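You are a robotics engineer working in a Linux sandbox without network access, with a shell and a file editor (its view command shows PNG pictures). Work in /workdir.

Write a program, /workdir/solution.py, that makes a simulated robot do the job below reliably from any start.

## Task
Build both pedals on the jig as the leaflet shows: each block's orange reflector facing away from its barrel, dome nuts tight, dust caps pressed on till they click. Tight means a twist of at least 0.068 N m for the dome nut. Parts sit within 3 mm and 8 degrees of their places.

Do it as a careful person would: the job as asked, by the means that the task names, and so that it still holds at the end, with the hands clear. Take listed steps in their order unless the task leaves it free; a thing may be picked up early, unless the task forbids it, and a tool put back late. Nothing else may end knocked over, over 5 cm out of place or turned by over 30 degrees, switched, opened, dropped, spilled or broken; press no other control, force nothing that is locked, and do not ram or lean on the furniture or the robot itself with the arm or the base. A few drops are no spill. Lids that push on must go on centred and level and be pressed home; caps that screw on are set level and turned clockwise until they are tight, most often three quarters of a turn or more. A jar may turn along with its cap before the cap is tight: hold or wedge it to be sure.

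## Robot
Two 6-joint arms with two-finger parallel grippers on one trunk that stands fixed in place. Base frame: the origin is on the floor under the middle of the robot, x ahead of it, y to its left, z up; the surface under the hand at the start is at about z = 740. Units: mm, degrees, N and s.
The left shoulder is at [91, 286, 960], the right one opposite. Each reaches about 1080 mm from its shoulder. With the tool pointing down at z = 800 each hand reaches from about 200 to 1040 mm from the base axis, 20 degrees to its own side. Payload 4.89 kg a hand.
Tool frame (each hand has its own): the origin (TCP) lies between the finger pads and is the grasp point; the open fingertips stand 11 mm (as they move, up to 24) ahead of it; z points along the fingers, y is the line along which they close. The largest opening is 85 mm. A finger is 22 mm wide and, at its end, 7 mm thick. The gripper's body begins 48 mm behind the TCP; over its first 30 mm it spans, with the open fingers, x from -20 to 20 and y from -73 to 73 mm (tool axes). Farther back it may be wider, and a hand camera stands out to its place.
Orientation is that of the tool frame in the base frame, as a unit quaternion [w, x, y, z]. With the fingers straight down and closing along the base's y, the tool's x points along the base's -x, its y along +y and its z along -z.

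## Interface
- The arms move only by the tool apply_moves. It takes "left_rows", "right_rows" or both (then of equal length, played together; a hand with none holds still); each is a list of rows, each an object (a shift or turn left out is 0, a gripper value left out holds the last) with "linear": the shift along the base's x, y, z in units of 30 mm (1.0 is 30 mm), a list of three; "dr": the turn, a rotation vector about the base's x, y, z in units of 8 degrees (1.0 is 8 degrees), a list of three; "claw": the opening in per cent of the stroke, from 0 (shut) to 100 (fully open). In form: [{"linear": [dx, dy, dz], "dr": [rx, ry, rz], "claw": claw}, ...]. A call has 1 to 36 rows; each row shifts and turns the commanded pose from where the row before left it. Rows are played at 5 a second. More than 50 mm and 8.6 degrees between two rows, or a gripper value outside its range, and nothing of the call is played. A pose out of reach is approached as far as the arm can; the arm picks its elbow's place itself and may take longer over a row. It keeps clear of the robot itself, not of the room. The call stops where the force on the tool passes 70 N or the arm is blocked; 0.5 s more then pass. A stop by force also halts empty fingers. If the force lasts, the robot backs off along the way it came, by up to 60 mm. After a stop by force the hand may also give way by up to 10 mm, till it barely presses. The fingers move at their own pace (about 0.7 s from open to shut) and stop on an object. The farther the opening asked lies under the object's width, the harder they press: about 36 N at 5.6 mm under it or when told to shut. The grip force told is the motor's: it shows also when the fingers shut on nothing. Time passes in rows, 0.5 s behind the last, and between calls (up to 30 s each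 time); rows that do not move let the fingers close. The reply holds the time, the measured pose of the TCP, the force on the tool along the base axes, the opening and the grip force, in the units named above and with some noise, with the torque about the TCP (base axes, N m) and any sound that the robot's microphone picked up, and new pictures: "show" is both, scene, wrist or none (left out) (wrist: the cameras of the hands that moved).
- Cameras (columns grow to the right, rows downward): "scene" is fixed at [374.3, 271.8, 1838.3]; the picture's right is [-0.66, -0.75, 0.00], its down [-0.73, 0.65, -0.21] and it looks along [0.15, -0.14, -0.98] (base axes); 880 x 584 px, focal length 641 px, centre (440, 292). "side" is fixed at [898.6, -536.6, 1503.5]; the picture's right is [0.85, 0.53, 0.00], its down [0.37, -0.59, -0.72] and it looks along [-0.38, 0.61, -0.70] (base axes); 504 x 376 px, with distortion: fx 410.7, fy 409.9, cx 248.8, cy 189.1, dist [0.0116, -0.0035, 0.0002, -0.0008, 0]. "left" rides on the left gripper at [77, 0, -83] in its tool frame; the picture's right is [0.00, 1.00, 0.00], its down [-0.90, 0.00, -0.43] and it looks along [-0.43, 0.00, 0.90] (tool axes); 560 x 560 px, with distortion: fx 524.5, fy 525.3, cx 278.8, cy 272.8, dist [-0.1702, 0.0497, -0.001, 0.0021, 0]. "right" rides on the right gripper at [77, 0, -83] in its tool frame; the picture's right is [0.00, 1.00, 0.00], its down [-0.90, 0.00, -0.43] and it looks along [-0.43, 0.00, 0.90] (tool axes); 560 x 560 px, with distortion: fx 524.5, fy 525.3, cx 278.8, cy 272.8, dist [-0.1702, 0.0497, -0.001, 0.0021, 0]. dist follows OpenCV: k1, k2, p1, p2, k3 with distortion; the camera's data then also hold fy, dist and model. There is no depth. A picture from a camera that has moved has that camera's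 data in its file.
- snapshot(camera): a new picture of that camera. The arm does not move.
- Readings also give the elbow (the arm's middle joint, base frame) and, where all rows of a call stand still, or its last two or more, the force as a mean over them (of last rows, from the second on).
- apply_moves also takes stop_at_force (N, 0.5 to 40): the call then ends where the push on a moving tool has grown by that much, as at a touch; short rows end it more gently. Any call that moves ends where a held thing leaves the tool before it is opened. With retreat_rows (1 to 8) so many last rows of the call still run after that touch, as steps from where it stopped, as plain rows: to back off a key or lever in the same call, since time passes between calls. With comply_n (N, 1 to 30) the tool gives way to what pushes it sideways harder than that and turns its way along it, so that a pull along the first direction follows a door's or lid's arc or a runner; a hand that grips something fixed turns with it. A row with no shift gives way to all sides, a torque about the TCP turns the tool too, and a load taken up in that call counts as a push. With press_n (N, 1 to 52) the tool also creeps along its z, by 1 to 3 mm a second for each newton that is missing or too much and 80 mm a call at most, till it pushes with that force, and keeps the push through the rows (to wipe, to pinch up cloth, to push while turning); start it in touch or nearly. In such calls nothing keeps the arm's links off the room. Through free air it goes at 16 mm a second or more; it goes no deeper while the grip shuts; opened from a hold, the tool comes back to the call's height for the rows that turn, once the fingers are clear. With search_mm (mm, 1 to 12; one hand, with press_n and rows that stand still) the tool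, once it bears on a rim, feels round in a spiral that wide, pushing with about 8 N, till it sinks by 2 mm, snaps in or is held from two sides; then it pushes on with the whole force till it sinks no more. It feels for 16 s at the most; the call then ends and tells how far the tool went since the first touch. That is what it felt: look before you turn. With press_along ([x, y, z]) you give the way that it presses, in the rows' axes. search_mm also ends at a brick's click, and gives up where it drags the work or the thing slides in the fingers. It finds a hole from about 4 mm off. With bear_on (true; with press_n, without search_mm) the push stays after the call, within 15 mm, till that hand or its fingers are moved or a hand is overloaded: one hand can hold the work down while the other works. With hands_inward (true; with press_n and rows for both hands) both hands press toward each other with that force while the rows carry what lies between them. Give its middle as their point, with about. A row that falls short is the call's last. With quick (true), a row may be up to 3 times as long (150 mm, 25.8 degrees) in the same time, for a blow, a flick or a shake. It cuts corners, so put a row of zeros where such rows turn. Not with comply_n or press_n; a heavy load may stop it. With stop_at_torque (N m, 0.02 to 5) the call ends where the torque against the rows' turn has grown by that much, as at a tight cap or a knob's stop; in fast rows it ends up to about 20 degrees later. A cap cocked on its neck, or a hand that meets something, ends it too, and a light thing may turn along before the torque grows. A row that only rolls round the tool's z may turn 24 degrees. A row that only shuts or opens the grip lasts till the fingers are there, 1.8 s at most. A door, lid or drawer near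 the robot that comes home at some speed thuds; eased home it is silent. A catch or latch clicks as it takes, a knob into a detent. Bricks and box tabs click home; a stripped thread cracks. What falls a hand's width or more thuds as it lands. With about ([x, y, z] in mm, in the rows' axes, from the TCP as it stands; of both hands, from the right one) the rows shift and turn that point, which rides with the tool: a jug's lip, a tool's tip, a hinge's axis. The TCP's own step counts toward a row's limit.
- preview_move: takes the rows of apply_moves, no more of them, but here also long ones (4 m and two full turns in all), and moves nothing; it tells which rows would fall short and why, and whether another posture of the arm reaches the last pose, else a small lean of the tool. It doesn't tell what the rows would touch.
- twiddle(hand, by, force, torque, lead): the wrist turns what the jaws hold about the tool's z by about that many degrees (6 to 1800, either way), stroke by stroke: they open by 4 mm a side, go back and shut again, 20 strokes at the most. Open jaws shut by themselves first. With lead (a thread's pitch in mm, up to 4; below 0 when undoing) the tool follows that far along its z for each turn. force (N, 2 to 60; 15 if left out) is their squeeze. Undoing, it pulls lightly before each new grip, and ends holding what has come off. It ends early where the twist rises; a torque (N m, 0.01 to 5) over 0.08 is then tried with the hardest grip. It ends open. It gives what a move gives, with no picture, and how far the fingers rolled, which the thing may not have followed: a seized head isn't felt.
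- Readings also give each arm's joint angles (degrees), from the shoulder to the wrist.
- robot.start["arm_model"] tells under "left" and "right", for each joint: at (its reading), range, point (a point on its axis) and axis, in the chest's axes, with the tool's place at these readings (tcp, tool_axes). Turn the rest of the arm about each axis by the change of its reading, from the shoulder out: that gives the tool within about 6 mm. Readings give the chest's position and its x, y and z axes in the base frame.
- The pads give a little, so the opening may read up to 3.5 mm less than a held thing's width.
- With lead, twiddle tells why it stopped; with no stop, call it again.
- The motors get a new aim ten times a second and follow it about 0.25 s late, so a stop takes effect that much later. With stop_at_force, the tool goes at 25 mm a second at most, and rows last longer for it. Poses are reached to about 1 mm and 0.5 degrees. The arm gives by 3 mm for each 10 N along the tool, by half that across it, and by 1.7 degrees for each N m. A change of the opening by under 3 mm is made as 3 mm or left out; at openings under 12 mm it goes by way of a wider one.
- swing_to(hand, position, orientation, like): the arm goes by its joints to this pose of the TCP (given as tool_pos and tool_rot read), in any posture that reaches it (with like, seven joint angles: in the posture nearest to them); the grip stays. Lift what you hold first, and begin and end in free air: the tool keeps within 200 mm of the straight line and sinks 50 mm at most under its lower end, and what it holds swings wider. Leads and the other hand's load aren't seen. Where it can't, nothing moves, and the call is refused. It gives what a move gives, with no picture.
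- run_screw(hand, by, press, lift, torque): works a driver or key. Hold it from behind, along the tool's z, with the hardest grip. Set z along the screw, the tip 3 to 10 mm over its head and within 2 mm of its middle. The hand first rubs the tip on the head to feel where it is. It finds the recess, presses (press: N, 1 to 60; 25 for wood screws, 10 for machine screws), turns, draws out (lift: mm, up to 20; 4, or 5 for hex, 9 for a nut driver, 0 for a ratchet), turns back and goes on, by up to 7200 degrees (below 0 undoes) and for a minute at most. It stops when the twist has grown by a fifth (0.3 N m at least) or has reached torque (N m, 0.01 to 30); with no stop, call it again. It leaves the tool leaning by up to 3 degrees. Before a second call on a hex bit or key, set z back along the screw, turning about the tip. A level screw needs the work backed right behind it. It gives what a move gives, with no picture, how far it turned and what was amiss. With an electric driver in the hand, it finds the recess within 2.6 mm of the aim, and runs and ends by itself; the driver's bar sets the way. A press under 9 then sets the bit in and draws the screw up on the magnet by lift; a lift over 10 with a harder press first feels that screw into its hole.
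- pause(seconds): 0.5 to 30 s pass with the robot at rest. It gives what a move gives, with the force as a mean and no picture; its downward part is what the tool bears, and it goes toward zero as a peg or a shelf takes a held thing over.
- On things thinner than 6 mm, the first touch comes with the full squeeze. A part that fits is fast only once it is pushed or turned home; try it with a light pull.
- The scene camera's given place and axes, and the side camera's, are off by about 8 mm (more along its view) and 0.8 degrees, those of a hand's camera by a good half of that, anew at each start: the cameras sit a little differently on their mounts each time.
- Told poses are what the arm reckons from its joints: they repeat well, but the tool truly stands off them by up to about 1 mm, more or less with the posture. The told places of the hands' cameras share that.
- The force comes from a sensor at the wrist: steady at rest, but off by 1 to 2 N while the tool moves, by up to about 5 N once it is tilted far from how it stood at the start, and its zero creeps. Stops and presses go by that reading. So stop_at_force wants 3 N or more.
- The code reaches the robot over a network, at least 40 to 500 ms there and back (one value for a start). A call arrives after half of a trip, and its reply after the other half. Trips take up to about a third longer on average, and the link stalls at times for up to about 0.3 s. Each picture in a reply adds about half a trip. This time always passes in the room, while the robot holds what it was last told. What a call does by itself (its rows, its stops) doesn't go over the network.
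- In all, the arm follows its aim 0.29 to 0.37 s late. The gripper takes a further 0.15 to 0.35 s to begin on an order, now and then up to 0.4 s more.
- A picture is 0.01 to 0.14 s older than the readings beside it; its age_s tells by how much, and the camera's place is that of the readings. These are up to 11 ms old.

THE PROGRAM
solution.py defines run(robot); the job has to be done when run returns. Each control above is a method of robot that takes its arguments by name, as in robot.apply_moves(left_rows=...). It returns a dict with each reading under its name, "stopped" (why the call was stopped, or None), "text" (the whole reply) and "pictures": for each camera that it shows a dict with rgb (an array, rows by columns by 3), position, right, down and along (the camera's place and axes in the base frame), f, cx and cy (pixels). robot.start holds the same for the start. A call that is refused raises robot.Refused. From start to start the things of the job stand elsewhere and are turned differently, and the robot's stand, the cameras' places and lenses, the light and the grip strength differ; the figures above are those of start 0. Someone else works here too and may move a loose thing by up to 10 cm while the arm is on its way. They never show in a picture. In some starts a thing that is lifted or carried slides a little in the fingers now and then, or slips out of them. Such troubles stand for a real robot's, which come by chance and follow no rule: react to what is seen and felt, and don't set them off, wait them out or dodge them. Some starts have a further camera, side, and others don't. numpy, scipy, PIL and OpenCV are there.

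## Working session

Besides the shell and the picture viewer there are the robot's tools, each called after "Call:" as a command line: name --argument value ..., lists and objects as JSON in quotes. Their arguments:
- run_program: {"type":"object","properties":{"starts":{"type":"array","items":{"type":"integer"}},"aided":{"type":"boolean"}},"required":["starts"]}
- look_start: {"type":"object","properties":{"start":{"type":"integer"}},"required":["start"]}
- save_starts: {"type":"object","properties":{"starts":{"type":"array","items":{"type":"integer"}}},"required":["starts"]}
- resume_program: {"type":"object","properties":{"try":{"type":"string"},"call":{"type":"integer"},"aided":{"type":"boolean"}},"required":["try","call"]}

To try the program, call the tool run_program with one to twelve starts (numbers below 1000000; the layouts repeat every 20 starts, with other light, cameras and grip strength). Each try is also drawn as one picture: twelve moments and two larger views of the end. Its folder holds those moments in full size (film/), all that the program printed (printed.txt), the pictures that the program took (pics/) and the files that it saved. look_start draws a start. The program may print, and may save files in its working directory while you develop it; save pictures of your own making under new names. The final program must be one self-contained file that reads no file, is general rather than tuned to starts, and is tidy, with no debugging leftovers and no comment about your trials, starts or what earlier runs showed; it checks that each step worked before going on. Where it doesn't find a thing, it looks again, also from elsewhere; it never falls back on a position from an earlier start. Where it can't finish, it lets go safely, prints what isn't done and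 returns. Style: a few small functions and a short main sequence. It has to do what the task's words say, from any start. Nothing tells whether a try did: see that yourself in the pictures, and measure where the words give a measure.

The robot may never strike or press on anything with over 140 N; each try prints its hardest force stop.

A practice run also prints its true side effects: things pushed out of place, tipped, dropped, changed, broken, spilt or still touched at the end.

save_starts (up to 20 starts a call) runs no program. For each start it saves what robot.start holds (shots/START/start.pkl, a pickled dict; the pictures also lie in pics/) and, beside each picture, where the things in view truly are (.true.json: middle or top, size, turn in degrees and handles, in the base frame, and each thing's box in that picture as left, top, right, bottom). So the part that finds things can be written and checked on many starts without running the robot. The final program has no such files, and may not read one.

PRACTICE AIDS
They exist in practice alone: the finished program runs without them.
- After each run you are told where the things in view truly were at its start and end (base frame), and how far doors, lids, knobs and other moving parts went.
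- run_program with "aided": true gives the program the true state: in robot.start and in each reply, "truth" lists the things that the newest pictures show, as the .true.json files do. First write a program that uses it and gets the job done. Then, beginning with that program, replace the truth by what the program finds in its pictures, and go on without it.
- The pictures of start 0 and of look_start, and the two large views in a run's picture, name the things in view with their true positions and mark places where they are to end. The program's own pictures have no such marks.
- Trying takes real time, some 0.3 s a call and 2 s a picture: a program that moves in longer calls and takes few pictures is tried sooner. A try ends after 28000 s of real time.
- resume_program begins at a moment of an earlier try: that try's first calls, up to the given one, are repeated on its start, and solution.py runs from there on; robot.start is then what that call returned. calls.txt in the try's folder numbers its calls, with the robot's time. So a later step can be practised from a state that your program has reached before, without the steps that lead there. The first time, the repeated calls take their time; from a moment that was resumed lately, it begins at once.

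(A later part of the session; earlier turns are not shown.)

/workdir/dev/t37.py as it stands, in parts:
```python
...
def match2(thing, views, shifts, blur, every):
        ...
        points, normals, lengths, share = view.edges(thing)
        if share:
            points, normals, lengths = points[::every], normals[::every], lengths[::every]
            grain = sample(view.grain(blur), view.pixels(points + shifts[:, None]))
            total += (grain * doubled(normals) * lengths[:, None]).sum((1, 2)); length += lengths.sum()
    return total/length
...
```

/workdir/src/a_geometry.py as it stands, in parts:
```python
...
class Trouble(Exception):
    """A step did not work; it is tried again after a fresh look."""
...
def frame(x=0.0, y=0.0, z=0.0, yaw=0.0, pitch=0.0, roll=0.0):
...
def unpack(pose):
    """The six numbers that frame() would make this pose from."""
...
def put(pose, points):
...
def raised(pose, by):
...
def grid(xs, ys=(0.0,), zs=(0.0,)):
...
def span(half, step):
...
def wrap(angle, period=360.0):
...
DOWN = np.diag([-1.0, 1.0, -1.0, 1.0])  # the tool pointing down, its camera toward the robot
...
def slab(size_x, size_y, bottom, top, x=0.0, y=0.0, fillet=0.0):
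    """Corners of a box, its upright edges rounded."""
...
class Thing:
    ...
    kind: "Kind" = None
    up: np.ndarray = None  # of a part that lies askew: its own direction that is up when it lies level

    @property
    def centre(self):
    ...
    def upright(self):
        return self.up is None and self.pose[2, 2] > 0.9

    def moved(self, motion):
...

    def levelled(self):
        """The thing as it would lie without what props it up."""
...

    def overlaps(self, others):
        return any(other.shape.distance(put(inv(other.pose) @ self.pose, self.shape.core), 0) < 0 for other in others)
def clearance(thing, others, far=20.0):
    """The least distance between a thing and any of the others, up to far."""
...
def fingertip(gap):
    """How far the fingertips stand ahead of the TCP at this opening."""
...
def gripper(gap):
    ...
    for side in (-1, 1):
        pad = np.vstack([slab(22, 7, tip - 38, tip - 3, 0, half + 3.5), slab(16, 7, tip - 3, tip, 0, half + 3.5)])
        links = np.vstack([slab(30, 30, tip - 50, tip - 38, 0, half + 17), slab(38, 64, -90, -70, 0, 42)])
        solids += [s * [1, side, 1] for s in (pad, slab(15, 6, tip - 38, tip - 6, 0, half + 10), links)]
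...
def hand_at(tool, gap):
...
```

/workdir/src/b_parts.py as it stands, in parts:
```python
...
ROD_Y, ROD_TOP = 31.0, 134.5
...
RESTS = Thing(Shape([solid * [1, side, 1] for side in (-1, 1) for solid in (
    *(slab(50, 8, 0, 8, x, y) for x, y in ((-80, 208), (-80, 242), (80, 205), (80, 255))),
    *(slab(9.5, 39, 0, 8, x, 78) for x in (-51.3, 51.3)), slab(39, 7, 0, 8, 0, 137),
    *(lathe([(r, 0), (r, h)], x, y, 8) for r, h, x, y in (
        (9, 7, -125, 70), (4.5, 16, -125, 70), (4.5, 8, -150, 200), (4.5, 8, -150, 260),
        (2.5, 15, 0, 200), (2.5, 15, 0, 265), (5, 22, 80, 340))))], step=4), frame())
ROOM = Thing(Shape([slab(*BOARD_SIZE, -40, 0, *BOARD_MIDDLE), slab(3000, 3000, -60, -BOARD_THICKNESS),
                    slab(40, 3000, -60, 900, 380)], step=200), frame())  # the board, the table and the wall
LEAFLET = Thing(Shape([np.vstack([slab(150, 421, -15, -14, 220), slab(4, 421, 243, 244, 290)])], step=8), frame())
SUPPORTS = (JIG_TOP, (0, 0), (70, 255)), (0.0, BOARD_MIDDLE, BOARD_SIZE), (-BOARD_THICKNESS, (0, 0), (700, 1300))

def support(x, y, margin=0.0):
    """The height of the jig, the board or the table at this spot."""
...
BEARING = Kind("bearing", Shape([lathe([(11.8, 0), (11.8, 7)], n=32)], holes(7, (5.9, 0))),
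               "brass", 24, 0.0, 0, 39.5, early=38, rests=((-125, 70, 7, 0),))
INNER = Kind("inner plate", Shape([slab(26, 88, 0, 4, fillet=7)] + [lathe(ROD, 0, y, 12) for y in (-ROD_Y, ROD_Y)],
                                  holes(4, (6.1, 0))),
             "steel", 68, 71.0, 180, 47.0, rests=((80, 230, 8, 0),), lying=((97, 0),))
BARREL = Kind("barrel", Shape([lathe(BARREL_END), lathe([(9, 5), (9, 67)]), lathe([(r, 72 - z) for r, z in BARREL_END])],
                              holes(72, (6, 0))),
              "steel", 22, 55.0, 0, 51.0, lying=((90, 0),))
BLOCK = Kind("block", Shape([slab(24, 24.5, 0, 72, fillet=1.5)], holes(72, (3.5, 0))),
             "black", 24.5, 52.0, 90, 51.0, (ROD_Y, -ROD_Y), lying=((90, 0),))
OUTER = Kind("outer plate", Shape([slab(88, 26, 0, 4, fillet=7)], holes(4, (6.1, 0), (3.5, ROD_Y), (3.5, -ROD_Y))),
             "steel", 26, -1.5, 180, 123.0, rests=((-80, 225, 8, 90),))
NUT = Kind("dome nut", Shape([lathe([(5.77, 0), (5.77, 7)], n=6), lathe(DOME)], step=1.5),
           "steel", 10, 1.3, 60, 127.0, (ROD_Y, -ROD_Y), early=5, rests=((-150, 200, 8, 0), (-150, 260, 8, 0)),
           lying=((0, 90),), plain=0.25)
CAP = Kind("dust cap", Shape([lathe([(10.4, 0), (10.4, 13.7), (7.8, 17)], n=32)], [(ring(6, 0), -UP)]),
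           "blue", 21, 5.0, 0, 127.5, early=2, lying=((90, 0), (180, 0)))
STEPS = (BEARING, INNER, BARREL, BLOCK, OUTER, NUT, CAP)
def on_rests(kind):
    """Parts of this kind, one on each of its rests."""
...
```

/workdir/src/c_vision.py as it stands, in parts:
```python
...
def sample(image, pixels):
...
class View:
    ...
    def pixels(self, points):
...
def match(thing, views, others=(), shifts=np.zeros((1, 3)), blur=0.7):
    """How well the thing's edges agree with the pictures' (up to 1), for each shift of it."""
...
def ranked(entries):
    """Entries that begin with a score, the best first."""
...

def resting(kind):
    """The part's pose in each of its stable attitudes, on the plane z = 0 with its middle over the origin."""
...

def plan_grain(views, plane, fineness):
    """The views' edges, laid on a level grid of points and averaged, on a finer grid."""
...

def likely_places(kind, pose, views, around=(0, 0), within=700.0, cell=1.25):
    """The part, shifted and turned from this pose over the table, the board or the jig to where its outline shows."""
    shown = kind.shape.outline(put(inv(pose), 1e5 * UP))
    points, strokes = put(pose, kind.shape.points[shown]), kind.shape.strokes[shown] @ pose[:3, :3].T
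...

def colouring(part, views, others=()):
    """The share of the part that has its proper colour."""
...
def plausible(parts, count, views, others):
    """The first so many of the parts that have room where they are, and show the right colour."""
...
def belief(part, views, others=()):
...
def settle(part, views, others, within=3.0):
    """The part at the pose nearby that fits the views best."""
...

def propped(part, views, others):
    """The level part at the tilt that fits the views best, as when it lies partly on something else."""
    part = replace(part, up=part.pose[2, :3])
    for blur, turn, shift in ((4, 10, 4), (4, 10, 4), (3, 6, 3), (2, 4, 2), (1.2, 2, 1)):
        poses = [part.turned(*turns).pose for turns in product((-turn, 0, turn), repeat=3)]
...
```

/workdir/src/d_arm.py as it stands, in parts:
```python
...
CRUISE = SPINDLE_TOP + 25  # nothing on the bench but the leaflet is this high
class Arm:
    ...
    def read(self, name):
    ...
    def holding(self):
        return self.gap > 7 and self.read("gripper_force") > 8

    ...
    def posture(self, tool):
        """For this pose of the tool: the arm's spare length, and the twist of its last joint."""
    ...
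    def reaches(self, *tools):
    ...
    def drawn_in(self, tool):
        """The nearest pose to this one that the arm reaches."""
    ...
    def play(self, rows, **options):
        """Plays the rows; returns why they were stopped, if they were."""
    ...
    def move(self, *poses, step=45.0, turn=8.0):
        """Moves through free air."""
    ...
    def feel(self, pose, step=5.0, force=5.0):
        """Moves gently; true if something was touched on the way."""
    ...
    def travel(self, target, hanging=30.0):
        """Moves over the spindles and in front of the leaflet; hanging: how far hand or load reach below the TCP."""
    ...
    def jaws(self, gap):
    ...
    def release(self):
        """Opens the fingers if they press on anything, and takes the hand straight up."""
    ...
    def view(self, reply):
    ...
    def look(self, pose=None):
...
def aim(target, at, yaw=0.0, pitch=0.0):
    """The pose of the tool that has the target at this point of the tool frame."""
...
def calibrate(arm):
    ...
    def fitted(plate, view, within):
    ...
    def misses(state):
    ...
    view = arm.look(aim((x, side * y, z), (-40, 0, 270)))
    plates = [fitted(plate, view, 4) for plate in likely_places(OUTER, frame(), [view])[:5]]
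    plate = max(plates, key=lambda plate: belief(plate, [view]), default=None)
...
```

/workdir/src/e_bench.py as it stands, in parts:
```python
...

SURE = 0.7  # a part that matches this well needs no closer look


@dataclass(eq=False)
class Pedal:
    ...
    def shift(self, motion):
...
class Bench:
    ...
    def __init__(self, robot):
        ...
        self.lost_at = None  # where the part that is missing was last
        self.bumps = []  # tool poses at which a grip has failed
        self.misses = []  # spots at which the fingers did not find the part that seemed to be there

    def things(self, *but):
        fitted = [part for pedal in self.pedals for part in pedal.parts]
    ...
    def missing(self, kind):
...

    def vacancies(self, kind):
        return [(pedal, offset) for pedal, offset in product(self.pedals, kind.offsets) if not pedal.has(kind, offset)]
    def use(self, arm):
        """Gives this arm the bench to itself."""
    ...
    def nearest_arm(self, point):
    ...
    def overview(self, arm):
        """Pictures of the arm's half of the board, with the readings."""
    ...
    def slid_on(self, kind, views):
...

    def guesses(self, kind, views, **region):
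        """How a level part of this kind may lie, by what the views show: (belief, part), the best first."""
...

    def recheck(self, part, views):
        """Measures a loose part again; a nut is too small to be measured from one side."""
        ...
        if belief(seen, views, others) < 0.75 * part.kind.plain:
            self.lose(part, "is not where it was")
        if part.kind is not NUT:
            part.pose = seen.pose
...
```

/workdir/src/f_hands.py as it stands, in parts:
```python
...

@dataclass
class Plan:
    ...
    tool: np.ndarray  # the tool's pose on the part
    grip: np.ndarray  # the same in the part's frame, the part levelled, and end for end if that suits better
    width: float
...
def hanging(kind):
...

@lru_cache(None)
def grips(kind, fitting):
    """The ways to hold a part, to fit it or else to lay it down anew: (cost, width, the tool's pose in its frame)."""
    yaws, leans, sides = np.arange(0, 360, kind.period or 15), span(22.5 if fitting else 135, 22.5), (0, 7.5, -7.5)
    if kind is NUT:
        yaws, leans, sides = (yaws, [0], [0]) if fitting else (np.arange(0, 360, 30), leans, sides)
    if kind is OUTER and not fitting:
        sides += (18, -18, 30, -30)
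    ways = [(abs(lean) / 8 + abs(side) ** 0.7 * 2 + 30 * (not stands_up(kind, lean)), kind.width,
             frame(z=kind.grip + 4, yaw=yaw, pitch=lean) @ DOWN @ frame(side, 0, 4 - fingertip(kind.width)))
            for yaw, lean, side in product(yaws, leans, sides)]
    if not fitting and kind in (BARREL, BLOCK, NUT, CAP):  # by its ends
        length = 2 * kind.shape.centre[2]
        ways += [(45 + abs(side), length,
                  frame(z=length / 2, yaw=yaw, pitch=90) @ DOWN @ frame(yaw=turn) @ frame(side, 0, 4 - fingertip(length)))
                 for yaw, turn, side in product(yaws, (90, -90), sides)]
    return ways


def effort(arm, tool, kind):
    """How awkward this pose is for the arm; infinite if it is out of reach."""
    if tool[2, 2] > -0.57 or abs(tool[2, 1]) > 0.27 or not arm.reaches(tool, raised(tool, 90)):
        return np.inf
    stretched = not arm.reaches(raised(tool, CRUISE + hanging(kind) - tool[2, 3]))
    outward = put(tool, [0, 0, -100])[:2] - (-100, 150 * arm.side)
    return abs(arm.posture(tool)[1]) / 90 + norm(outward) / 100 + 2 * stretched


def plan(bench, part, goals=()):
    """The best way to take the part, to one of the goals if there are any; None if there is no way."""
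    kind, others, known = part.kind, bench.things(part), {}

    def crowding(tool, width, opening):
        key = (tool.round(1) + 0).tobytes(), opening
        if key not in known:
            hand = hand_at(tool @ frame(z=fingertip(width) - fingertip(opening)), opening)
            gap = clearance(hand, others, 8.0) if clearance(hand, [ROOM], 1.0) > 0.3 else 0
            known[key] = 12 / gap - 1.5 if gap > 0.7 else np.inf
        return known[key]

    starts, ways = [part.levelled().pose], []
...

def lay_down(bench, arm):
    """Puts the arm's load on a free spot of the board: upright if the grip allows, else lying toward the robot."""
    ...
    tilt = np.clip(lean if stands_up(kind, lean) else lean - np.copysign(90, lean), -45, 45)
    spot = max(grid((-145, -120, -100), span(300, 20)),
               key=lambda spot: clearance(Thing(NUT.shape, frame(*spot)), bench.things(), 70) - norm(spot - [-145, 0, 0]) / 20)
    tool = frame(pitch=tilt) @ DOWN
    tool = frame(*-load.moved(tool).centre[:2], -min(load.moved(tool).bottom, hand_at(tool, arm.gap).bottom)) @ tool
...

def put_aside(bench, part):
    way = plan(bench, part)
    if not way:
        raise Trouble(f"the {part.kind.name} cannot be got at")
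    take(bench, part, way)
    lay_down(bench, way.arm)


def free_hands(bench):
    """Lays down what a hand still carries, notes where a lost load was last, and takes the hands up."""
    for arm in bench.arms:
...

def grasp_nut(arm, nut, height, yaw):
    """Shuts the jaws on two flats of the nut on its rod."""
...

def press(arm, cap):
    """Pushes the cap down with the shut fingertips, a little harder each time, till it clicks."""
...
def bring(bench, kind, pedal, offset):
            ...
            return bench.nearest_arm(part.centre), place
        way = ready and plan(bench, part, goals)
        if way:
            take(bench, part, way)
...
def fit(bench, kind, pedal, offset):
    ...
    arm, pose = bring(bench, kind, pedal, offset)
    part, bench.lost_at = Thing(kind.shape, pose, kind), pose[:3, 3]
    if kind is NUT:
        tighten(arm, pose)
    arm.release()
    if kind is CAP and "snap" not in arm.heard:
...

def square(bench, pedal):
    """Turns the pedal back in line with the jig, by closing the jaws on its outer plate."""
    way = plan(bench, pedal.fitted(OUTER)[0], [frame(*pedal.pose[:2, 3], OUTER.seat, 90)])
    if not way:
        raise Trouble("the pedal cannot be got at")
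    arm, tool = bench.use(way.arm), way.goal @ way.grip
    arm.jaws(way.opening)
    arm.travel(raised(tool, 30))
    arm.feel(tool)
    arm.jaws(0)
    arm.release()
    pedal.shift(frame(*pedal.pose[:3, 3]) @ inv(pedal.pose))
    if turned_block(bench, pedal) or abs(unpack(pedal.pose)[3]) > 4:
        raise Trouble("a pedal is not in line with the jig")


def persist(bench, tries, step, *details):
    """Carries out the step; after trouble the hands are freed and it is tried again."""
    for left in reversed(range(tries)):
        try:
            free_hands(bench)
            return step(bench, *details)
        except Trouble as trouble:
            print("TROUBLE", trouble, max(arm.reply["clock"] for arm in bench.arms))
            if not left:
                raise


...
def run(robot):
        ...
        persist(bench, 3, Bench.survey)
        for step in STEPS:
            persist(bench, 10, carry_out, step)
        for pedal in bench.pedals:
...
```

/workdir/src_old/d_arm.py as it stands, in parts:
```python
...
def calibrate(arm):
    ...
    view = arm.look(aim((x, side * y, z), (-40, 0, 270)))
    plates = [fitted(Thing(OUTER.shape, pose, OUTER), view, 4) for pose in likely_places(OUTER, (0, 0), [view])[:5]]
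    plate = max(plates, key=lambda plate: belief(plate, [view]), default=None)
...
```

```bash
cd /workdir/dev && python tr.py 013_start62 674 686 block,dome,outer | cut -c1-230; echo; python tr.py 013_start69 393 403 block,outer | cut -c1-230; echo;  python tr.py 013_start69 569 577 block,outer,dome | cut -c1-230
```

```text
674 1911 l n1  @ -150.8 259.0 133.9 0 0 F 0 0 1 g 24.4  rubbe(-0 107 87 y89 t0) outer(-0 -74 125 y-85 t0) rubbe(-1 45 87 y-90 t0) rubbe(-3 -44 87 y95 t0) dome (-150 -200 14 y-90 t0) rubbe(2 -106 87 y-85 t180) outer(-0 75 125 y90 t
675 1912 l n1  @ -152.0 258.6 133.7 -0 -0 F 1 0 0 g 24.4 
676 1917 l n21  @ -151.3 258.4 33.1 0 0 F 1 1 0 g 24.4 
677 1919 l n1  @ -151.3 258.3 33.1 0 0 F 1 1 1 g 9.9 
678 1920 l n5  @ -151.4 258.4 52.9 0 0 F 0 1 -0 g 9.9  dome (-150 260 34 y-90 t0)
679 1924 l n13  @ -1.6 42.7 190.1 -61 -0 F 1 1 0 g 9.9  dome (-0 43 172 y-151 t1)
680 1924 l n1 pic @ -1.8 43.5 190.4 -61 -0 F 1 0 0 g 9.9  dome (-0 44 172 y-151 t1)
681 1926 l n2  @ -1.3 42.4 167.6 -60 0 F 0 1 0 g 9.9  dome (-0 43 149 y-150 t0)
682 1928 l n6  @ -1.4 42.6 158.9 -60 0 F 1 1 0 g 9.9  rubbe(-0 105 87 y98 t0) dome (-0 44 140 y-150 t0) rubbe(-0 44 87 y-90 t0)
683 1929 l n5  @ -1.4 42.1 157.6 -60 0 F 0 0 1 g 9.9 the force on t dome (-0 105 139 y-91 t0) dome (-0 43 139 y-150 t0)
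684 1931 l n1  @ -1.4 42.1 157.7 -60 0 F 1 0 0 g 17.9  dome (-1 43 139 y-150 t0)
685 1932 l n2  @ -1.4 42.1 184.8 -60 0 F 1 0 -0 g 17.9 
686 1934 l n1  @ -1.4 42.0 184.8 -60 0 F 0 0 -1 g 85.3 

393 1123 l n1  @ -80.6 225.3 29.6 91 0 F -0 1 0 g 26.0  rubbe(-1 -105 87 y-90 t0) outer(-80 225 10 y-89 t0) rubbe(-0 -44 87 y92 t0) outer(-80 -225 10 y-90 t0) rubbe(-1 107 87 y86 t0) rubbe(-1 45 87 y-90 t0)
394 1125 l n5  @ -80.8 225.0 49.1 91 0 F 0 0 -1 g 26.0  outer(-80 225 30 y-89 t0)
395 1132 l n29  @ -0.9 77.6 193.1 -91 -0 F 0 0 -1 g 26.0  outer(-0 76 173 y89 t0)
396 1133 l n1 pic @ -0.9 77.6 193.1 -90 -0 F 0 0 -0 g 26.0 
397 1134 l n2  @ -1.0 75.8 171.2 -91 0 F 1 1 -0 g 26.0  outer(-1 74 152 y89 t0)
398 1137 l n12  @ -0.9 75.9 153.5 -91 0 F -0 0 -1 g 26.0  rubbe(-1 45 87 y-92 t1) rubbe(-1 106 89 y112 t1) outer(-0 75 134 y89 t0)
399 1138 l n1  @ -0.6 75.8 148.9 -91 0 F -0 -0 -0 g 26.0  rubbe(-1 45 87 y-92 t0) outer(-0 74 129 y89 t0)
400 1141 l n8  @ -0.9 75.6 144.6 -91 0 F -0 -0 1 g 26.0 the force on t rubbe(-1 106 87 y110 t0) outer(-0 74 125 y89 t0)
401 1142 l n1  @ -0.9 75.6 144.6 -91 0 F -0 0 -0 g 35.1  outer(-1 75 125 y89 t0)
402 1143 l n3  @ -0.8 75.8 184.9 -91 0 F -0 0 -0 g 35.1 
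403 1145 l n1  @ -1.1 75.8 185.7 -91 0 F 0 -0 -0 g 85.1 

569 1572 l n21  @ -150.7 260.2 33.1 0 -0 F 0 -0 0 g 23.6  dome (-1 107 139 y90 t0) dome (-150 260 14 y-90 t0) rubbe(-1 45 87 y-91 t0) rubbe(-1 106 87 y91 t0) dome (-150 -200 14 y-90 t0) rubbe(-0 -44 87 y92 t0) outer(-0 76 125 y90 
570 1574 l n1  @ -150.6 260.2 33.1 0 -0 F 0 0 0 g 10.1 
571 1575 l n5  @ -150.6 260.3 52.9 0 -0 F 0 0 -1 g 10.1  dome (-150 260 34 y-90 t0)
572 1579 l n13  @ -1.4 43.2 189.6 -60 0 F 0 0 -1 g 10.1  dome (-1 43 171 y-150 t1)
573 1580 l n1 pic @ -1.4 43.3 189.9 -60 0 F -0 0 -1 g 10.1 
574 1581 l n2  @ -1.4 43.7 168.6 -60 -0 F 0 0 0 g 10.1  dome (-1 43 150 y-150 t0)
575 1583 l n7  @ -0.7 43.4 159.4 -60 -0 F -0 1 -1 g 10.1  outer(-1 75 125 y90 t0) rubbe(-1 107 87 y85 t0) rubbe(-1 44 87 y-95 t0) dome (-1 106 139 y91 t0) dome (-1 43 140 y-151 t0)
576 1585 l n6  @ -0.6 43.4 157.9 -60 -0 F 0 0 0 g 10.1 the force on t dome (-0 105 139 y90 t0) outer(-1 75 125 y89 t0) rubbe(-1 106 87 y85 t0) dome (-1 43 139 y-151 t0)
577 1586 l n1  @ -0.5 43.4 157.8 -60 -0 F 0 -0 -0 g 19.2  dome (-1 106 139 y90 t0) dome (-1 44 139 y-150 t0)
```

```bash
cd /workdir/dev && ls ../runs | tr '\n' ' '; echo; python t38.py 010_start1 010_start4 $(cd ../runs; ls -d 011_*) | cut -c1-200; grep -n "seated dome" ../runs/010_start1/log.txt | head -4; python log.py 010_start1 330 560 | grep -n torque | cut -c1-170 | head -12
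```

```text
002_start0 003_start0 004_start0 005_start0 006_start0 007_start0 008_start1 008_start12 008_start17 008_start6 009_start0 009_start1 009_start12 009_start4 010_start0 010_start1 010_start12 010_start4 011_start22 011_start23 011_start25 011_start26 011_start27 011_start28 011_start29 011_start31 011_start33 011_start36 011_start37 011_start39 012_start40 012_start41 012_start42 012_start43 012_start44 012_start45 012_start46 012_start47 012_start48 012_start49 012_start50 012_start51 013_start60 013_start61 013_start62 013_start63 013_start66 013_start68 013_start69 013_start71 013_start72 013_start76 013_start77 013_start79 
t1 195:3=3/0 217:1=0/-2 240:-1=1/0 280:-3=0/-1 343:3=-1/-4 343:1=-3/-4 368:1=0/-1 369:3=2/-1 383:3=-3/-5 383:1=-4/-5 485:3=0/-3 486:3=-3/-6 544:-1=-3/-3 569:-3=-3/-4 589:-3=3/2 589:-1=2/2 590:-3=-1/-2
t4 193:3=0/0 216:1=-1/0 238:-1=0/-1 259:-3=1/-1 368:1=-5/-3 372:3=-4/-5 462:3=0/-1 462:1=-2/-1 463:3=-3/-4 463:1=-6/-4 577:-1=-3/-3 577:-3=-2/-3 582:-1=1/1 582:-3=2/1 583:-1=-3/-3 583:-3=-2/-3 599:-1=
22 191:3=-1/0 232:1=2/0 257:-1=0/0 281:-3=-1/0
23 239:3=-1/1 262:1=1/1 284:-1=-1/-1
25 191:3=0/1 213:1=2/4 236:-1=0/0 258:-3=0/-2
26 191:3=-2/0 212:1=-1/0 236:-1=0/1 273:-3=2/1
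27
28 191:3=0/0
29 193:3=-3/0 217:1=1/0 238:-1=0/0 260:-3=-1/1
31 191:3=0/-1 213:1=0/-1 236:-1=1/0 274:-3=0/1
33 191:3=-1/-1 213:1=0/0 234:-1=-1/1 257:-1=39/2 258:-3=1/2
36 189:3=0/-1 210:1=0/-1 233:-1=0/0 254:-3=1/0
37 207:3=0/-1 230:1=-1/1 254:-1=0/0 278:-3=0/-1
39 204:3=0/0
14:343 720 l n15 d 1.4 -0.8 -0.3 r 0 0 -100 torque=0.07 | @ 0.7 104.6 157.2 -161.4 0.2 -0.4 F 0.6 0.6 -0.2 Tz 0.0 g 10.0 38.9  
19:348 733 l n15 d -0.7 -0.1 -0.8 r 0 0 -300 torque=0.07 | @ -0.4 105.2 155.4 -161.2 0.1 -0.3 F 0.2 0.2 0.0 Tz 0.0 g 10.0 39.1  
24:353 746 l n15 d 0.5 0.2 -0.8 r -0 -0 -300 torque=0.07 | @ 0.6 105.5 154.3 -161.7 0.2 0.1 F 0.5 1.0 3.2 Tz 0.01 g 10.0 38.6  
29:358 758 l n15 d 0.2 -0.1 -0.8 r -0 0 -300 torque=0.07 | @ 0.3 105.5 152.5 -162.1 0.2 0.1 F 0.5 -0.7 0.5 Tz 0.01 g 10.0 38.2  
34:363 772 l n15 d -0.3 -0.0 0.0 r 0 0 -300 torque=0.07 | @ -0.2 105.8 152.6 -162.2 0.5 -0.0 F 0.5 -0.7 0.1 Tz 0.0 g 10.0 38.7  
39:368 787 l n15 d -0.6 0.4 -0.2 r -0 0 -300 torque=0.07 | @ -0.5 105.2 151.9 -161.9 0.3 -0.5 F -0.2 -0.5 0.1 Tz 0.02 g 10.0 39.4  
44:373 801 l n15 d 0.1 -0.7 -0.6 r -0 0 -300 torque=0.07 | @ 0.4 104.7 152.6 -161.8 0.1 -0.3 F 0.5 0.8 -0.2 Tz 0.02 g 10.0 38.7  
49:378 813 l n15 d 0.3 0.4 -0.2 r -0 0 -300 torque=0.07 | @ -0.4 105.5 152.0 -124.8 -0.1 0.1 F -2.3 -0.3 0.2 Tz -0.08 g 10.0 39.0 stopped in row 15 (left hand): the torqu
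111:440 894 l n15 d -0.0 -0.1 -0.3 r -0 0 -100 torque=0.07 | @ -4.5 44.9 157.2 -166.4 0.1 0.1 F 2.4 -2.8 0.2 Tz 0.03 g 10.0 38.8  
116:445 906 l n15 d 0.3 0.1 -0.8 r 0 0 -300 torque=0.07 | @ -4.1 44.5 155.8 -167.0 0.1 0.0 F -0.8 -2.4 0.1 Tz 0.01 g 10.0 39.7  
121:450 917 l n14 d -0.6 -0.0 -0.8 r 0 0 -280 torque=0.07 | @ -5.4 44.0 154.8 -147.2 -0.1 0.1 F -1.8 -2.7 2.3 Tz 0.01 g 10.0 38.5  
126:455 928 l n12 d -0.5 0.4 -0.7 r 0 -0 -240 torque=0.07 | @ -5.1 44.7 154.2 -147.4 0.0 0.4 F -0.2 -4.1 2.5 Tz 0.02 g 10.0 38.8  grep: ../runs/010_start1/log.txt: No such file or directory
```

```bash
cd /workdir && rm -rf src_old2 && cp -r src src_old2 && python - <<'E'
import re
def sub(path, old, new, count=1):
    s=open(path).read()
    assert s.count(old)>=1, (path, old)
    open(path,'w').write(s.replace(old,new,count))
def between(path, a, b, new):
    s=open(path).read(); i=s.index(a); j=s.index(b,i) if b else len(s)
    open(path,'w').write(s[:i]+new+s[j:])
A,B,Cc,D,E,F=[f'src/{n}.py' for n in 'a_geometry b_parts c_vision d_arm e_bench f_hands'.split()]

# geometry
sub(A,'''    up: np.ndarray = None  # of a part that lies askew: its own direction that is up when it lies level
''','')
sub(A,'return self.up is None and self.pose[2, 2] > 0.9','return self.pose[2, 2] > np.cos(np.radians(5))')
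between(A,'    def levelled(self):','    def overlaps','''    def grounded(self):
        """The thing on the plane z = 0, with its middle over the origin."""
        return self.moved(frame(*-self.centre[:2], -self.bottom))

''')
sub(A,'''        pad = np.vstack([slab(22, 7, tip - 38, tip - 3, 0, half + 3.5), slab(16, 7, tip - 3, tip, 0, half + 3.5)])
''','''        pad = slab(22, 7, tip - 38, tip, 0, half + 3.5)
''')

# vision
sub(Cc,'''        if share:
            grain = sample(view.grain(blur), view.pixels(points + shifts[:, None]))
''','''        if share:
            points, normals, lengths = (rows[::int(max(blur - 1, 1))] for rows in (points, normals, lengths))
            grain = sample(view.grain(blur), view.pixels(points + shifts[:, None]))
''')
between(Cc,'def resting(kind):','def plan_grain','')
between(Cc,'def likely_places','    shown = kind.shape.outline','''def likely_places(kind, attitude, views, around=(0, 0), within=700.0, cell=1.25):
    """The part at this pitch and roll, wherever its outline shows on the table, the board or the jig; the best first."""
    pose = Thing(kind.shape, frame(0, 0, 0, 0, *attitude)).grounded().pose
''')
sub(Cc,'''def colouring(''','''def likely_tumbles(kind, views, around, within):
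    """The part in all attitudes, each where it matches best with its lowest corner down; the best first."""
    shifts = np.array([(x, y, support(*around + (x, y))) for x, y in product(span(within, 6), repeat=2)])
    found = []
    for pitch, yaw in product(span(80, 20), range(0, 360, 20)):
        for roll in np.linspace(0, 180, int(9 * np.cos(np.radians(pitch))) + 1):
            part = Thing(kind.shape, frame(0, 0, 0, yaw, pitch, roll), kind).grounded().moved(frame(*around))
            scores = match(part, views, (), shifts, 5)
            found.append((scores.max(), part.moved(frame(*shifts[scores.argmax()]))))
    return [part for _, part in ranked(found)]


def colouring(''')
between(Cc,'def propped(','    for blur, turn, shift','''def propped(part, views, others):
    """The part at the tilt and place nearby that fit the views best, as when it leans on something."""
''')
sub(D,'likely_places(OUTER, frame(), [view])','likely_places(OUTER, (0, 0), [view])')
sub(D,'return self.gap > 7 and','return self.gap > 4.5 and')

# bench
between(E,'SURE = 0.7','@dataclass','''SURE = 0.7  # a part that matches this well needs no closer look


''')
between(E,'        self.bumps = []','    def things','''        self.doubts = []  # (belief, part): poor matches, taken up only if the search finds nothing better
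        self.misses = []  # (part, pose of the tool) for each grip that has failed

''')
sub(E,'''    def vacancies(self, kind):''','''    def misses_on(self, part):
        return sum(norm(part.centre - missed.centre) < 6 for missed, _ in self.misses)

    def vacancies(self, kind):''')
between(E,'    def guesses(self','    def recheck','''    def guesses(self, kind, views, *region):
        """How a part of this kind may lie, by what the views show: (belief, part), the best first."""
        others, solid = self.things(), self.things(RESTS)
        parts = on_rests(kind) + self.slid_on(kind, views)
        for attitude in ((0, 0), *kind.lying):
            parts += plausible(likely_places(kind, attitude, views, *region), 8, views, others)
        parts += [part.turned(180) for part in parts if kind in (NUT, CAP) and abs(part.pose[2, 2]) < 0.7]
        parts = [settle(part, views, others, 3 if part.upright else 6) for part in parts]
        found = [(belief(part, views, others), part) for part in parts if not part.overlaps(solid)]
        if region and kind not in (NUT, CAP) and not any(score > SURE + 0.1 for score, _ in found):
            parts = [propped(part, views, solid) for part in plausible(likely_tumbles(kind, views, *region), 8, views, self.loose)]
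            found += [(belief(part, views, solid) - 0.03, part) for part in parts
                      if abs(part.pose[2, 2]) < np.cos(np.radians(5)) and not part.overlaps(self.loose)]
        return ranked((score * 0.9 ** self.misses_on(part), part) for score, part in found)

    def search(self, kind, views, *region):
        """Notes the missing parts of this kind that show in the views; doubtful ones are examined from close by."""
        examined = []
        for score, part in self.guesses(kind, views, *region):
            spot = part.centre[:2]
            if not self.missing(kind) or len(examined) == (3 if region else 6):
                break
            if part.overlaps(self.loose) or any(norm(spot - other) < 20 for other in examined):
                continue
            if score < SURE:
                examined.append(spot)
                score, part = [*self.guesses(kind, list(self.views_round(spot)), spot, 42), (0.0, part)][0]
            if score > kind.plain + 0.12:
                self.loose.append(part)
            elif score > kind.plain:
                self.doubts.append((score, part))

    def search_near(self, kind, point):
        self.search(kind, list(self.views_round(point)), point[:2], 162)

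    def views_round(self, point, yaws=(0, 120, -120)):
        """Views of a point from several sides, taken as they are asked for; the hand stays off the leaflet."""
        arm = self.nearest_arm(point)
        arm.jaws(arm.STROKE)
        for yaw in yaws:
            yield arm.look(aim((min(point[0], 150), point[1], 0), (-70, 0, 195), yaw))

    def find(self, kind, near):
        """The nearest loose part of this kind; one that is missing is looked for where it was, then everywhere."""
        self.doubts = []
        if self.missing(kind) and self.lost_at is not None:
            self.search_near(kind, self.lost_at)
        for arm in self.arms[::1 if self.lost_at is None or self.lost_at[1] > 0 else -1]:
            if self.missing(kind):
                self.use(arm).jaws(arm.STROKE)
                views = [arm.view(reply) for reply in self.overview(arm)]
                views += [arm.look(frame(x, arm.side * y, 260) @ DOWN) for x, y in ((-60, 600), (-260, 380), (-260, 120))]
                self.search(kind, views)
        if self.missing(kind):
            self.loose += [part for _, part in ranked(self.doubts) if not part.overlaps(self.loose)][:1]
        parts = [part for part in self.loose if part.kind is kind]
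        if not parts:
            raise Trouble(f"no {kind.name} is in sight")
        return min(parts, key=lambda part: norm(part.centre - near))

    def lose(self, part):
        self.loose.remove(part)
        self.lost_at = part.centre

''')
sub(E,'''            self.lose(part, "is not where it was")
''','''            self.lose(part)
            raise Trouble(f"the {part.kind.name} is not where it was")
''')

# hands
sub(F,"  # the same in the part's frame, the part levelled, and end for end if that suits better","  # the same in the part's frame, the part taken end for end if that suits better")
between(F,'@lru_cache(None)\ndef grips','def lay_down','''@lru_cache(None)
def grips(kind, fitting):
    """The ways to hold a part, to fit it or else to lay it down anew: (cost, width, the tool's pose in its frame)."""
    def grip(spot, width, side):
        return spot @ frame(side, 0, 4 - fingertip(width))

    yaws, leans, sides = np.arange(0, 360, kind.period or 15), span(22.5, 22.5), (0, 7.5, -7.5)
    if fitting and kind is NUT:
        leans = sides = [0]
    if not fitting:
        yaws, leans = np.arange(0, 360, 30 if kind is NUT else kind.period or 7.5), span(135, 22.5)
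        sides += (18, -18, 30, -30) if kind is OUTER else ()
    handles = [(0, kind.width, 0, yaws)]
    if not fitting and kind is INNER:  # by one rod
        handles += [(25, 6, y, range(0, 360, 30)) for y in (ROD_Y, -ROD_Y)]
    ways = [(cost + abs(lean) / 8 + abs(side) ** 0.7 * 2 + 30 * (not stands_up(kind, lean)), width,
             grip(frame(0, y, kind.grip + 4, yaw, lean) @ DOWN, width, side))
            for cost, width, y, turns in handles for yaw, lean, side in product(turns, leans, sides)]
    if not fitting and kind in (BARREL, BLOCK):  # by its ends
        length = 2 * kind.shape.centre[2]
        ways += [(45 + abs(side), length, grip(frame(0, 0, length / 2, yaw, 90) @ DOWN @ frame(yaw=turn), length, side))
                 for yaw, turn, side in product(yaws, (90, -90), sides)]
    return ways


def effort(arm, tool, kind):
    """How awkward this pose is for the arm; infinite if it is out of reach."""
    if tool[2, 2] > -0.57 or abs(tool[2, 1]) > 0.5 or not arm.reaches(tool, raised(tool, 90)):
        return np.inf
    stretched = not arm.reaches(raised(tool, CRUISE + hanging(kind) - tool[2, 3]))
    outward = put(tool, [0, 0, -100])[:2] - (-100, 150 * arm.side)
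    return abs(arm.posture(tool)[1]) / 90 + norm(outward) / 100 + 2 * stretched + 20 * abs(tool[2, 1])


def plan(bench, part, goals=()):
    """The best way to take the part, to one of the goals if there are any; None if there is no way."""
    kind, others, known = part.kind, bench.things(part), {}

    def crowding(tool, width, opening):
        key = (tool.round(1) + 0).tobytes(), opening
        if key not in known:
            hand = hand_at(tool @ frame(z=fingertip(width) - fingertip(opening)), opening)
            gap = clearance(hand, others, 8.0) if clearance(hand, [ROOM, part], 1.0) > 0.3 else 0
            known[key] = 12 / gap - 1.5 if gap > 0.7 else np.inf
        return known[key]

    starts, ways = [part.pose], []
    if kind in (BARREL, BLOCK, BEARING, OUTER):
        starts.append(part.pose @ frame(z=2 * kind.shape.centre[2], roll=180))
    shorts = [short for short in (0, 2, 4, 7, 11) if short <= 2 or not goals and short < part.centre[2] - part.bottom]
    for (cost, width, grip), start, arm in product(grips(kind, bool(goals)), starts, bench.arms):
        tool = start @ grip
        cost += effort(arm, tool, kind)
        if cost < np.inf:
            cost += 6 * sum(norm((tool - missed) @ [0, 20, 20, 1]) < 12 for _, missed in bench.misses)
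            ways += [(-cost - narrow / 3 - 4 * short, Plan(arm, tool, grip, width, width + 14 - narrow, short))
                     for narrow, short in product((0, 6), shorts)]
    best, most = None, -np.inf
    for merit, way in ranked(ways):
        if merit <= most:
            break
        merit -= crowding(raised(way.tool, way.short), way.width, way.opening)
        if goals and merit > most:
            bonus, way.goal = ranked((-effort(way.arm, goal @ way.grip, kind)
                                      - crowding(goal @ way.grip, way.width, way.width + 8), goal) for goal in goals)[0]
            merit += bonus
        if merit > most:
            best, most = way, merit
    return best


# ---------------------------------------------------------------- handling parts

def hover(bench, arm, tool):
    """Takes the open hand to just above this pose, clear of everything."""
    above = raised(tool, max(135 - tool[2, 3], 50))
    while clearance(hand_at(above, arm.STROKE), bench.things()) < 8 and above[2, 3] < CRUISE + 50:
        above = raised(above, 10)
    bench.use(arm).jaws(arm.STROKE)
    arm.travel(above)


def take(bench, part, way):
    """Looks at the part from just above, grips it and lifts it a little."""
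    def missed(why):
        bench.misses.append((part, tool))
        return Trouble(f"the {kind.name} {why}")

    arm, kind, grip = way.arm, part.kind, inv(part.pose) @ way.tool
    hover(bench, arm, way.tool)
    bench.recheck(part, [arm.look()])
    tool = part.pose @ grip
    if norm((tool - way.tool) @ [0, 20, 0, 1]) > 4:
        raise Trouble(f"the {kind.name} has shifted")
    bench.lose(part)
    arm.jaws(way.opening)
    arm.move(raised(tool, arm.tool[2, 3] - tool[2, 3]))
    if arm.feel(tool) and arm.tool[2, 3] > tool[2, 3] + way.short + 3.5:
        raise missed("is in the way of the fingers")
    arm.jaws(0)
    if not arm.holding or not -3.8 < arm.gap - way.width < 2.5:
        raise missed("is not in the fingers")
    x, _, z = put(inv(arm.tool), tool[:3, 3])
    if arm.feel(raised(arm.tool, 20), 4, 10):
        raise missed("does not come up")
    arm.load = Thing(kind.shape, frame(x, 0, z) @ inv(way.grip), kind)


def drag(bench, part):
    """Draws a part that cannot be gripped toward the open board, under the shut fingertips."""
    def room(way):
        return sum(clearance(part.moved(frame(*share * way)), others, 10) for share in (0.2, 0.5, 1)) - norm(top + way - OPEN) / 10

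    def merit(arm, tool):
        hands = [hand_at(frame(*share * way, ) @ tool, 0) for share in (0, 0.5, 1)]
        return 3 * min(clearance(hand, [ROOM, *others], 6) for hand in hands) - effort(arm, tool, part.kind)

    others = bench.things(part)
    top = max(put(part.pose, part.shape.points), key=lambda point: point[2] - norm(point - part.centre) / 10)
    way = max((put(frame(yaw=yaw), (35, 0, 0)) for yaw in range(0, 360, 15)), key=room)
    tools = [aim(top, (side, 0, fingertip(0)), yaw, lean) for yaw, side, lean in product(range(0, 360, 30), (0, 7, -7), (0, 20))]
    arm, tool = max(product(bench.arms, tools), key=lambda choice: merit(*choice))
    bench.lose(part)
    bench.misses.append((part, tool))
    hover(bench, arm, arm.drawn_in(tool))
    arm.jaws(0)
    if arm.feel(raised(tool, 8)) or arm.feel(raised(tool, -5), step=1.5):
        arm.feel(frame(*way) @ arm.tool, force=15)
    arm.release()


''')
sub(F,"frame(*share * way, )","frame(*share * way)")
sub(F,'''    spot = max(grid((-145, -120, -100), span(300, 20)),
               key=lambda spot: clearance(Thing(NUT.shape, frame(*spot)), bench.things(), 70) - norm(spot - [-145, 0, 0]) / 20)
''','''    spot = max(OPEN + grid((0, 25, 45), span(300, 20)),
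               key=lambda spot: clearance(Thing(NUT.shape, frame(*spot)), bench.things(), 70) - norm(spot - OPEN) / 20)
''')
between(F,'def put_aside','def free_hands','''def put_aside(bench, part):
    way = plan(bench, part)
    if way and bench.misses_on(part) not in (2, 4, 6):
        take(bench, part, way)
        lay_down(bench, way.arm)
    else:
        drag(bench, part)


''')
between(F,'def grasp_nut','def press','''def grasp_nut(arm, tool):
    """Shuts the jaws on two flats of a nut on its rod; false if it is not there."""
    for turn in (0, 30):
        arm.jaws(NUT.width + 8)
        arm.move(tool @ frame(yaw=turn))
        arm.jaws(0)
        if NUT.width - 2.5 < arm.gap < NUT.width + 0.8:
            return True
    return False


def tighten(bench, pedal, nut):
    """Runs the nut down stroke by stroke, then turns it on in small steps till the twist is well past tight."""
    def twist():
        return np.mean([(arm.play([]), arm.read("torque")[2])[1] for _ in range(3)])

    arm = bench.nearest_arm(nut.centre)
    look_over(bench, arm, pedal, 0)
    x, y, z, yaw = unpack(nut.pose)[:4]
    lowest = NUT.seat + NUT.grip + fingertip(NUT.width) + 0.4
    tool = frame(x, y, lowest + z - NUT.seat, wrap(yaw, 60)) @ DOWN
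    arm.jaws(NUT.width + 8)
    arm.travel(raised(tool, 25))
    arm.feel(tool)
    zero = twist()
    for _ in range(14):
        if not grasp_nut(arm, tool):
            pedal.parts.remove(nut)
            bench.lost_at = nut.centre
            raise Trouble("a dome nut is not on its rod")
        rows = int((arm.posture(arm.tool)[1] + 152) // 20)
        sink = np.clip((arm.tool[2, 3] - lowest) / rows, 0, 20 / 360)
        if arm.play([{"linear": [0, 0, -sink / 30], "dr": [0, 0, -20 / 8]}] * rows, stop_at_torque=0.07):
            for _ in range(int(min(20, (arm.posture(arm.tool)[1] + 165) // 4))):
                arm.play([{"dr": [0, 0, -4 / 8]}])
                if twist() - zero > 0.115 or arm.gap > NUT.width + 1.1:
                    print("  tight", round(twist() - zero, 3), arm.gap, round(arm.tool[2, 3] - lowest, 1))
                    nut.pose[2, 3] = NUT.seat
                    return arm.release()
        back = 60 * int((152 - arm.posture(arm.tool)[1]) // 60)
        tool = frame(x, y, max(arm.tool[2, 3] - 0.3, lowest), unpack(arm.tool @ DOWN)[3] + back) @ DOWN
        nut.pose[2, 3] = NUT.seat + max(tool[2, 3] - lowest, 0.1)
        arm.jaws(NUT.width + 8)
        arm.play([{"dr": [0, 0, 20 / 8]}] * (back // 20))
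    raise Trouble("a dome nut does not get tight")


''')
sub(F,'''        way = ready and plan(bench, part, goals)
''','''        way = ready and bench.misses_on(part) < 2 and plan(bench, part, goals)
''')
sub(F,'''    part, bench.lost_at = Thing(kind.shape, pose, kind), pose[:3, 3]
    if kind is NUT:
        tighten(arm, pose)
''','''    part, bench.lost_at = Thing(kind.shape, raised(pose, kind.early if kind is NUT else 0), kind), pose[:3, 3]
''')
between(F,'def square(','def persist','''def square(bench, pedal):
    """Lines the pedal up with the jig and its blocks with the pedal, by closing the jaws on each of its ends."""
    for block in pedal.fitted(BLOCK):
        straight = frame(*pedal.pose[:3, 3]) @ inv(pedal.pose)
        way = plan(bench, block, [straight @ block.pose])
        if not way:
            raise Trouble("a pedal cannot be got at")
        arm, tool = bench.use(way.arm), way.goal @ way.grip
        arm.jaws(way.opening)
        arm.travel(raised(tool, 55))
        if not arm.feel(tool):
            arm.jaws(0)
            pedal.shift(straight)
        arm.release()
    if turned_block(bench, pedal) or abs(unpack(pedal.pose)[3]) > 4:
        raise Trouble("a pedal is not in line with the jig")


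def bolt_up(bench, pedal):
    """Tightens those of the pedal's nuts that are not yet tight."""
    carry_out(bench, NUT)
    for nut in pedal.fitted(NUT):
        if nut.pose[2, 3] > NUT.seat:
            tighten(bench, pedal, nut)


''')
between(F,'        for step in STEPS:\n            persist','    except Trouble as trouble:\n        unfitted','''        for step in STEPS[:-1]:
            persist(bench, 16, carry_out, step)
        for pedal in bench.pedals:
            persist(bench, 3, square, pedal)
            persist(bench, 10, bolt_up, pedal)
        persist(bench, 16, carry_out, CAP)
        for pedal in bench.pedals:
            persist(bench, 3, square, pedal)
''')
sub(B,'SUPPORTS = ','OPEN = np.array([-145.0, 0.0, 0.0])  # a spot of the board where there is room\nSUPPORTS = ')
E
cat dev/t8.py dev/drops.py
```

```text
from lib import *
class FakeArm:
    pass
def relay(b,part,way):
    arm=way.arm; arm.reply={**arm.reply,arm.name+'_finger_gap':way.width}; arm.load=Thing(part.shape,inv(way.grip),part.kind); got={}
    arm.travel=lambda t,h=0:got.update(tool=raised(t,-110)); arm.move=arm.feel=lambda *a,**k:None; arm.release=lambda:None
    b.loose.remove(part); lay_down(b,arm); new=arm.load.moved(got['tool']); arm.load=None
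    note='->(%d %d tilt %d drop %.0f%s)'%(*new.centre[:2],np.degrees(np.arccos(new.pose[2,2].clip(-1,1))),new.bottom,'' if effort(arm,got['tool'],part.kind)<99 else ' UNREACH')
    if new.pose[2,2]>0.9: new.pose=frame(*new.centre[:2],0,unpack(new.pose)[3])
    else: new=new.moved(frame(z=-new.bottom))
    b.loose.append(new); return new,note
def sequence(b,part,place,verbose=True):
    kind=part.kind; o=''
    turns=[0] if kind is BLOCK else range(0,360,180 if kind.period==180 else 30); goals=[raised(place@frame(yaw=t),kind.early) for t in turns]
    for _ in range(5):
        way=part.upright and plan(b,part,goals); direct=bool(way)
        way=way or plan(b,part)
        if not way: o+=' NONE!!!'; break
        oth=b.things(part); lean=np.degrees(np.arccos(np.clip(-way.grip[2,2],-1,1))); side=inv(way.grip)@[0,0,kind.grip+4,1]
        o+=' %s%s%s%s%s'%(way.arm.name[0],'/l%d'%round(lean) if lean>1 else '','/s%d'%side[0] if abs(side[0])>1 else '','/E' if way.width!=kind.width else '/n' if way.opening-kind.width<10 else '','/sh%d'%way.short if way.short>3 else '')
        c=clearance(hand_at(raised(way.tool,way.short),way.opening),oth)
        if c<3: o+='/c%.1f'%c
        if direct: break
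        part,note=relay(b,part,way); o+=note
    b.loose.remove(part); return kind.name[:3]+o
if __name__=='__main__':
  for s in map(int,sys.argv[1:]):
    st=Stub.__new__(Stub); st.start=pickle.load(open(f'../shots/{s}/start.pkl','rb'))
    t0=time.time(); b=Bench(st)
    for a in b.arms: a.kit=kit(s)
    b.loose=true_things(s); o=[]
    for kind in STEPS:
        b.loose+=[p for p in on_rests(kind) if not p.overlaps(b.loose)]
    for kind in STEPS:
        for pedal,offset in product(b.pedals,kind.offsets):
            place=pedal.place(kind,offset); parts=sorted([p for p in b.loose if p.kind is kind],key=lambda part: norm(part.centre-place[:3,3]))
            if parts:
                r=sequence(b,parts[0],place)
                if len(r)>5: o.append(r)
            pedal.parts.append(Thing(kind.shape,place,kind))
    print(s,' | '.join(o),round(time.time()-t0),flush=True)
"""Index of the deliberate drops: run, kind, true centre/yaw/tilt, calls with the first views and with the close views."""
from replay import *
import re
def build():
    out=[]
    for s in (40,41,42,43,44,45,47,48,49,50,51):
        run=f'012_start{s}'; f=f'cache/{run}.pkl'
        if not os.path.exists(f):
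            r=Replay(run,10**6); b=Bench(r)
            for a in b.arms: a.park()
            r.snapshot(); b.detect=lambda *a,**k:None; b.survey(); pickle.dump(([(a.kit,a.mount) for a in b.arms],b.leaflet.pose),open(f,'wb'))
        C=calls(run); pauses=[i for i,c in enumerate(C) if c[0]=='pause' and c[1]['seconds']==2]
        lines=[l for l in open(f'../runs/{run}/log.txt') if l.startswith(' DROP')]
        for p,l,nxt in zip(pauses,lines,pauses[1:]+[len(C)]):
            name=re.match(r' DROP ([a-z ]+) \d',l).group(1); pics=[i for i in range(p,nxt) if C[i][0]=='apply_moves' and C[i][2].get('pictures')]
            d=dict(run=run,name=name,at=p,first=pics[:2])
            if 'unseen' not in l:
                v=re.findall(r'-?\d+\.?\d*',l); d.update(centre=np.array(v[2:5],float),yaw=float(v[5]),tilt=float(v[6]),close=pics[2:5])
            out.append(d)
    return out
if not os.path.exists('cache/drops.pkl'): pickle.dump(build(),open('cache/drops.pkl','wb'))
DROPS=pickle.load(open('cache/drops.pkl','rb'))
KINDS={k.name:k for k in STEPS}
_open={}
def views_of(d,key='close'):
    if d['run'] not in _open: _open.clear(); _open[d['run']]=opened(d['run'])
    b,C=_open[d['run']]; return b,[view_at(b,C,i)[1] for i in d[key]]
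def crop(v,p,half,size):
    u=v.pixels(p); return cv2.resize(cv2.getRectSubPix(v.rgb.astype(np.float32),(2*half,2*half),(float(u[0]),float(u[1]))),(size,size),interpolation=cv2.INTER_CUBIC).clip(0,255).astype(np.uint8)
```

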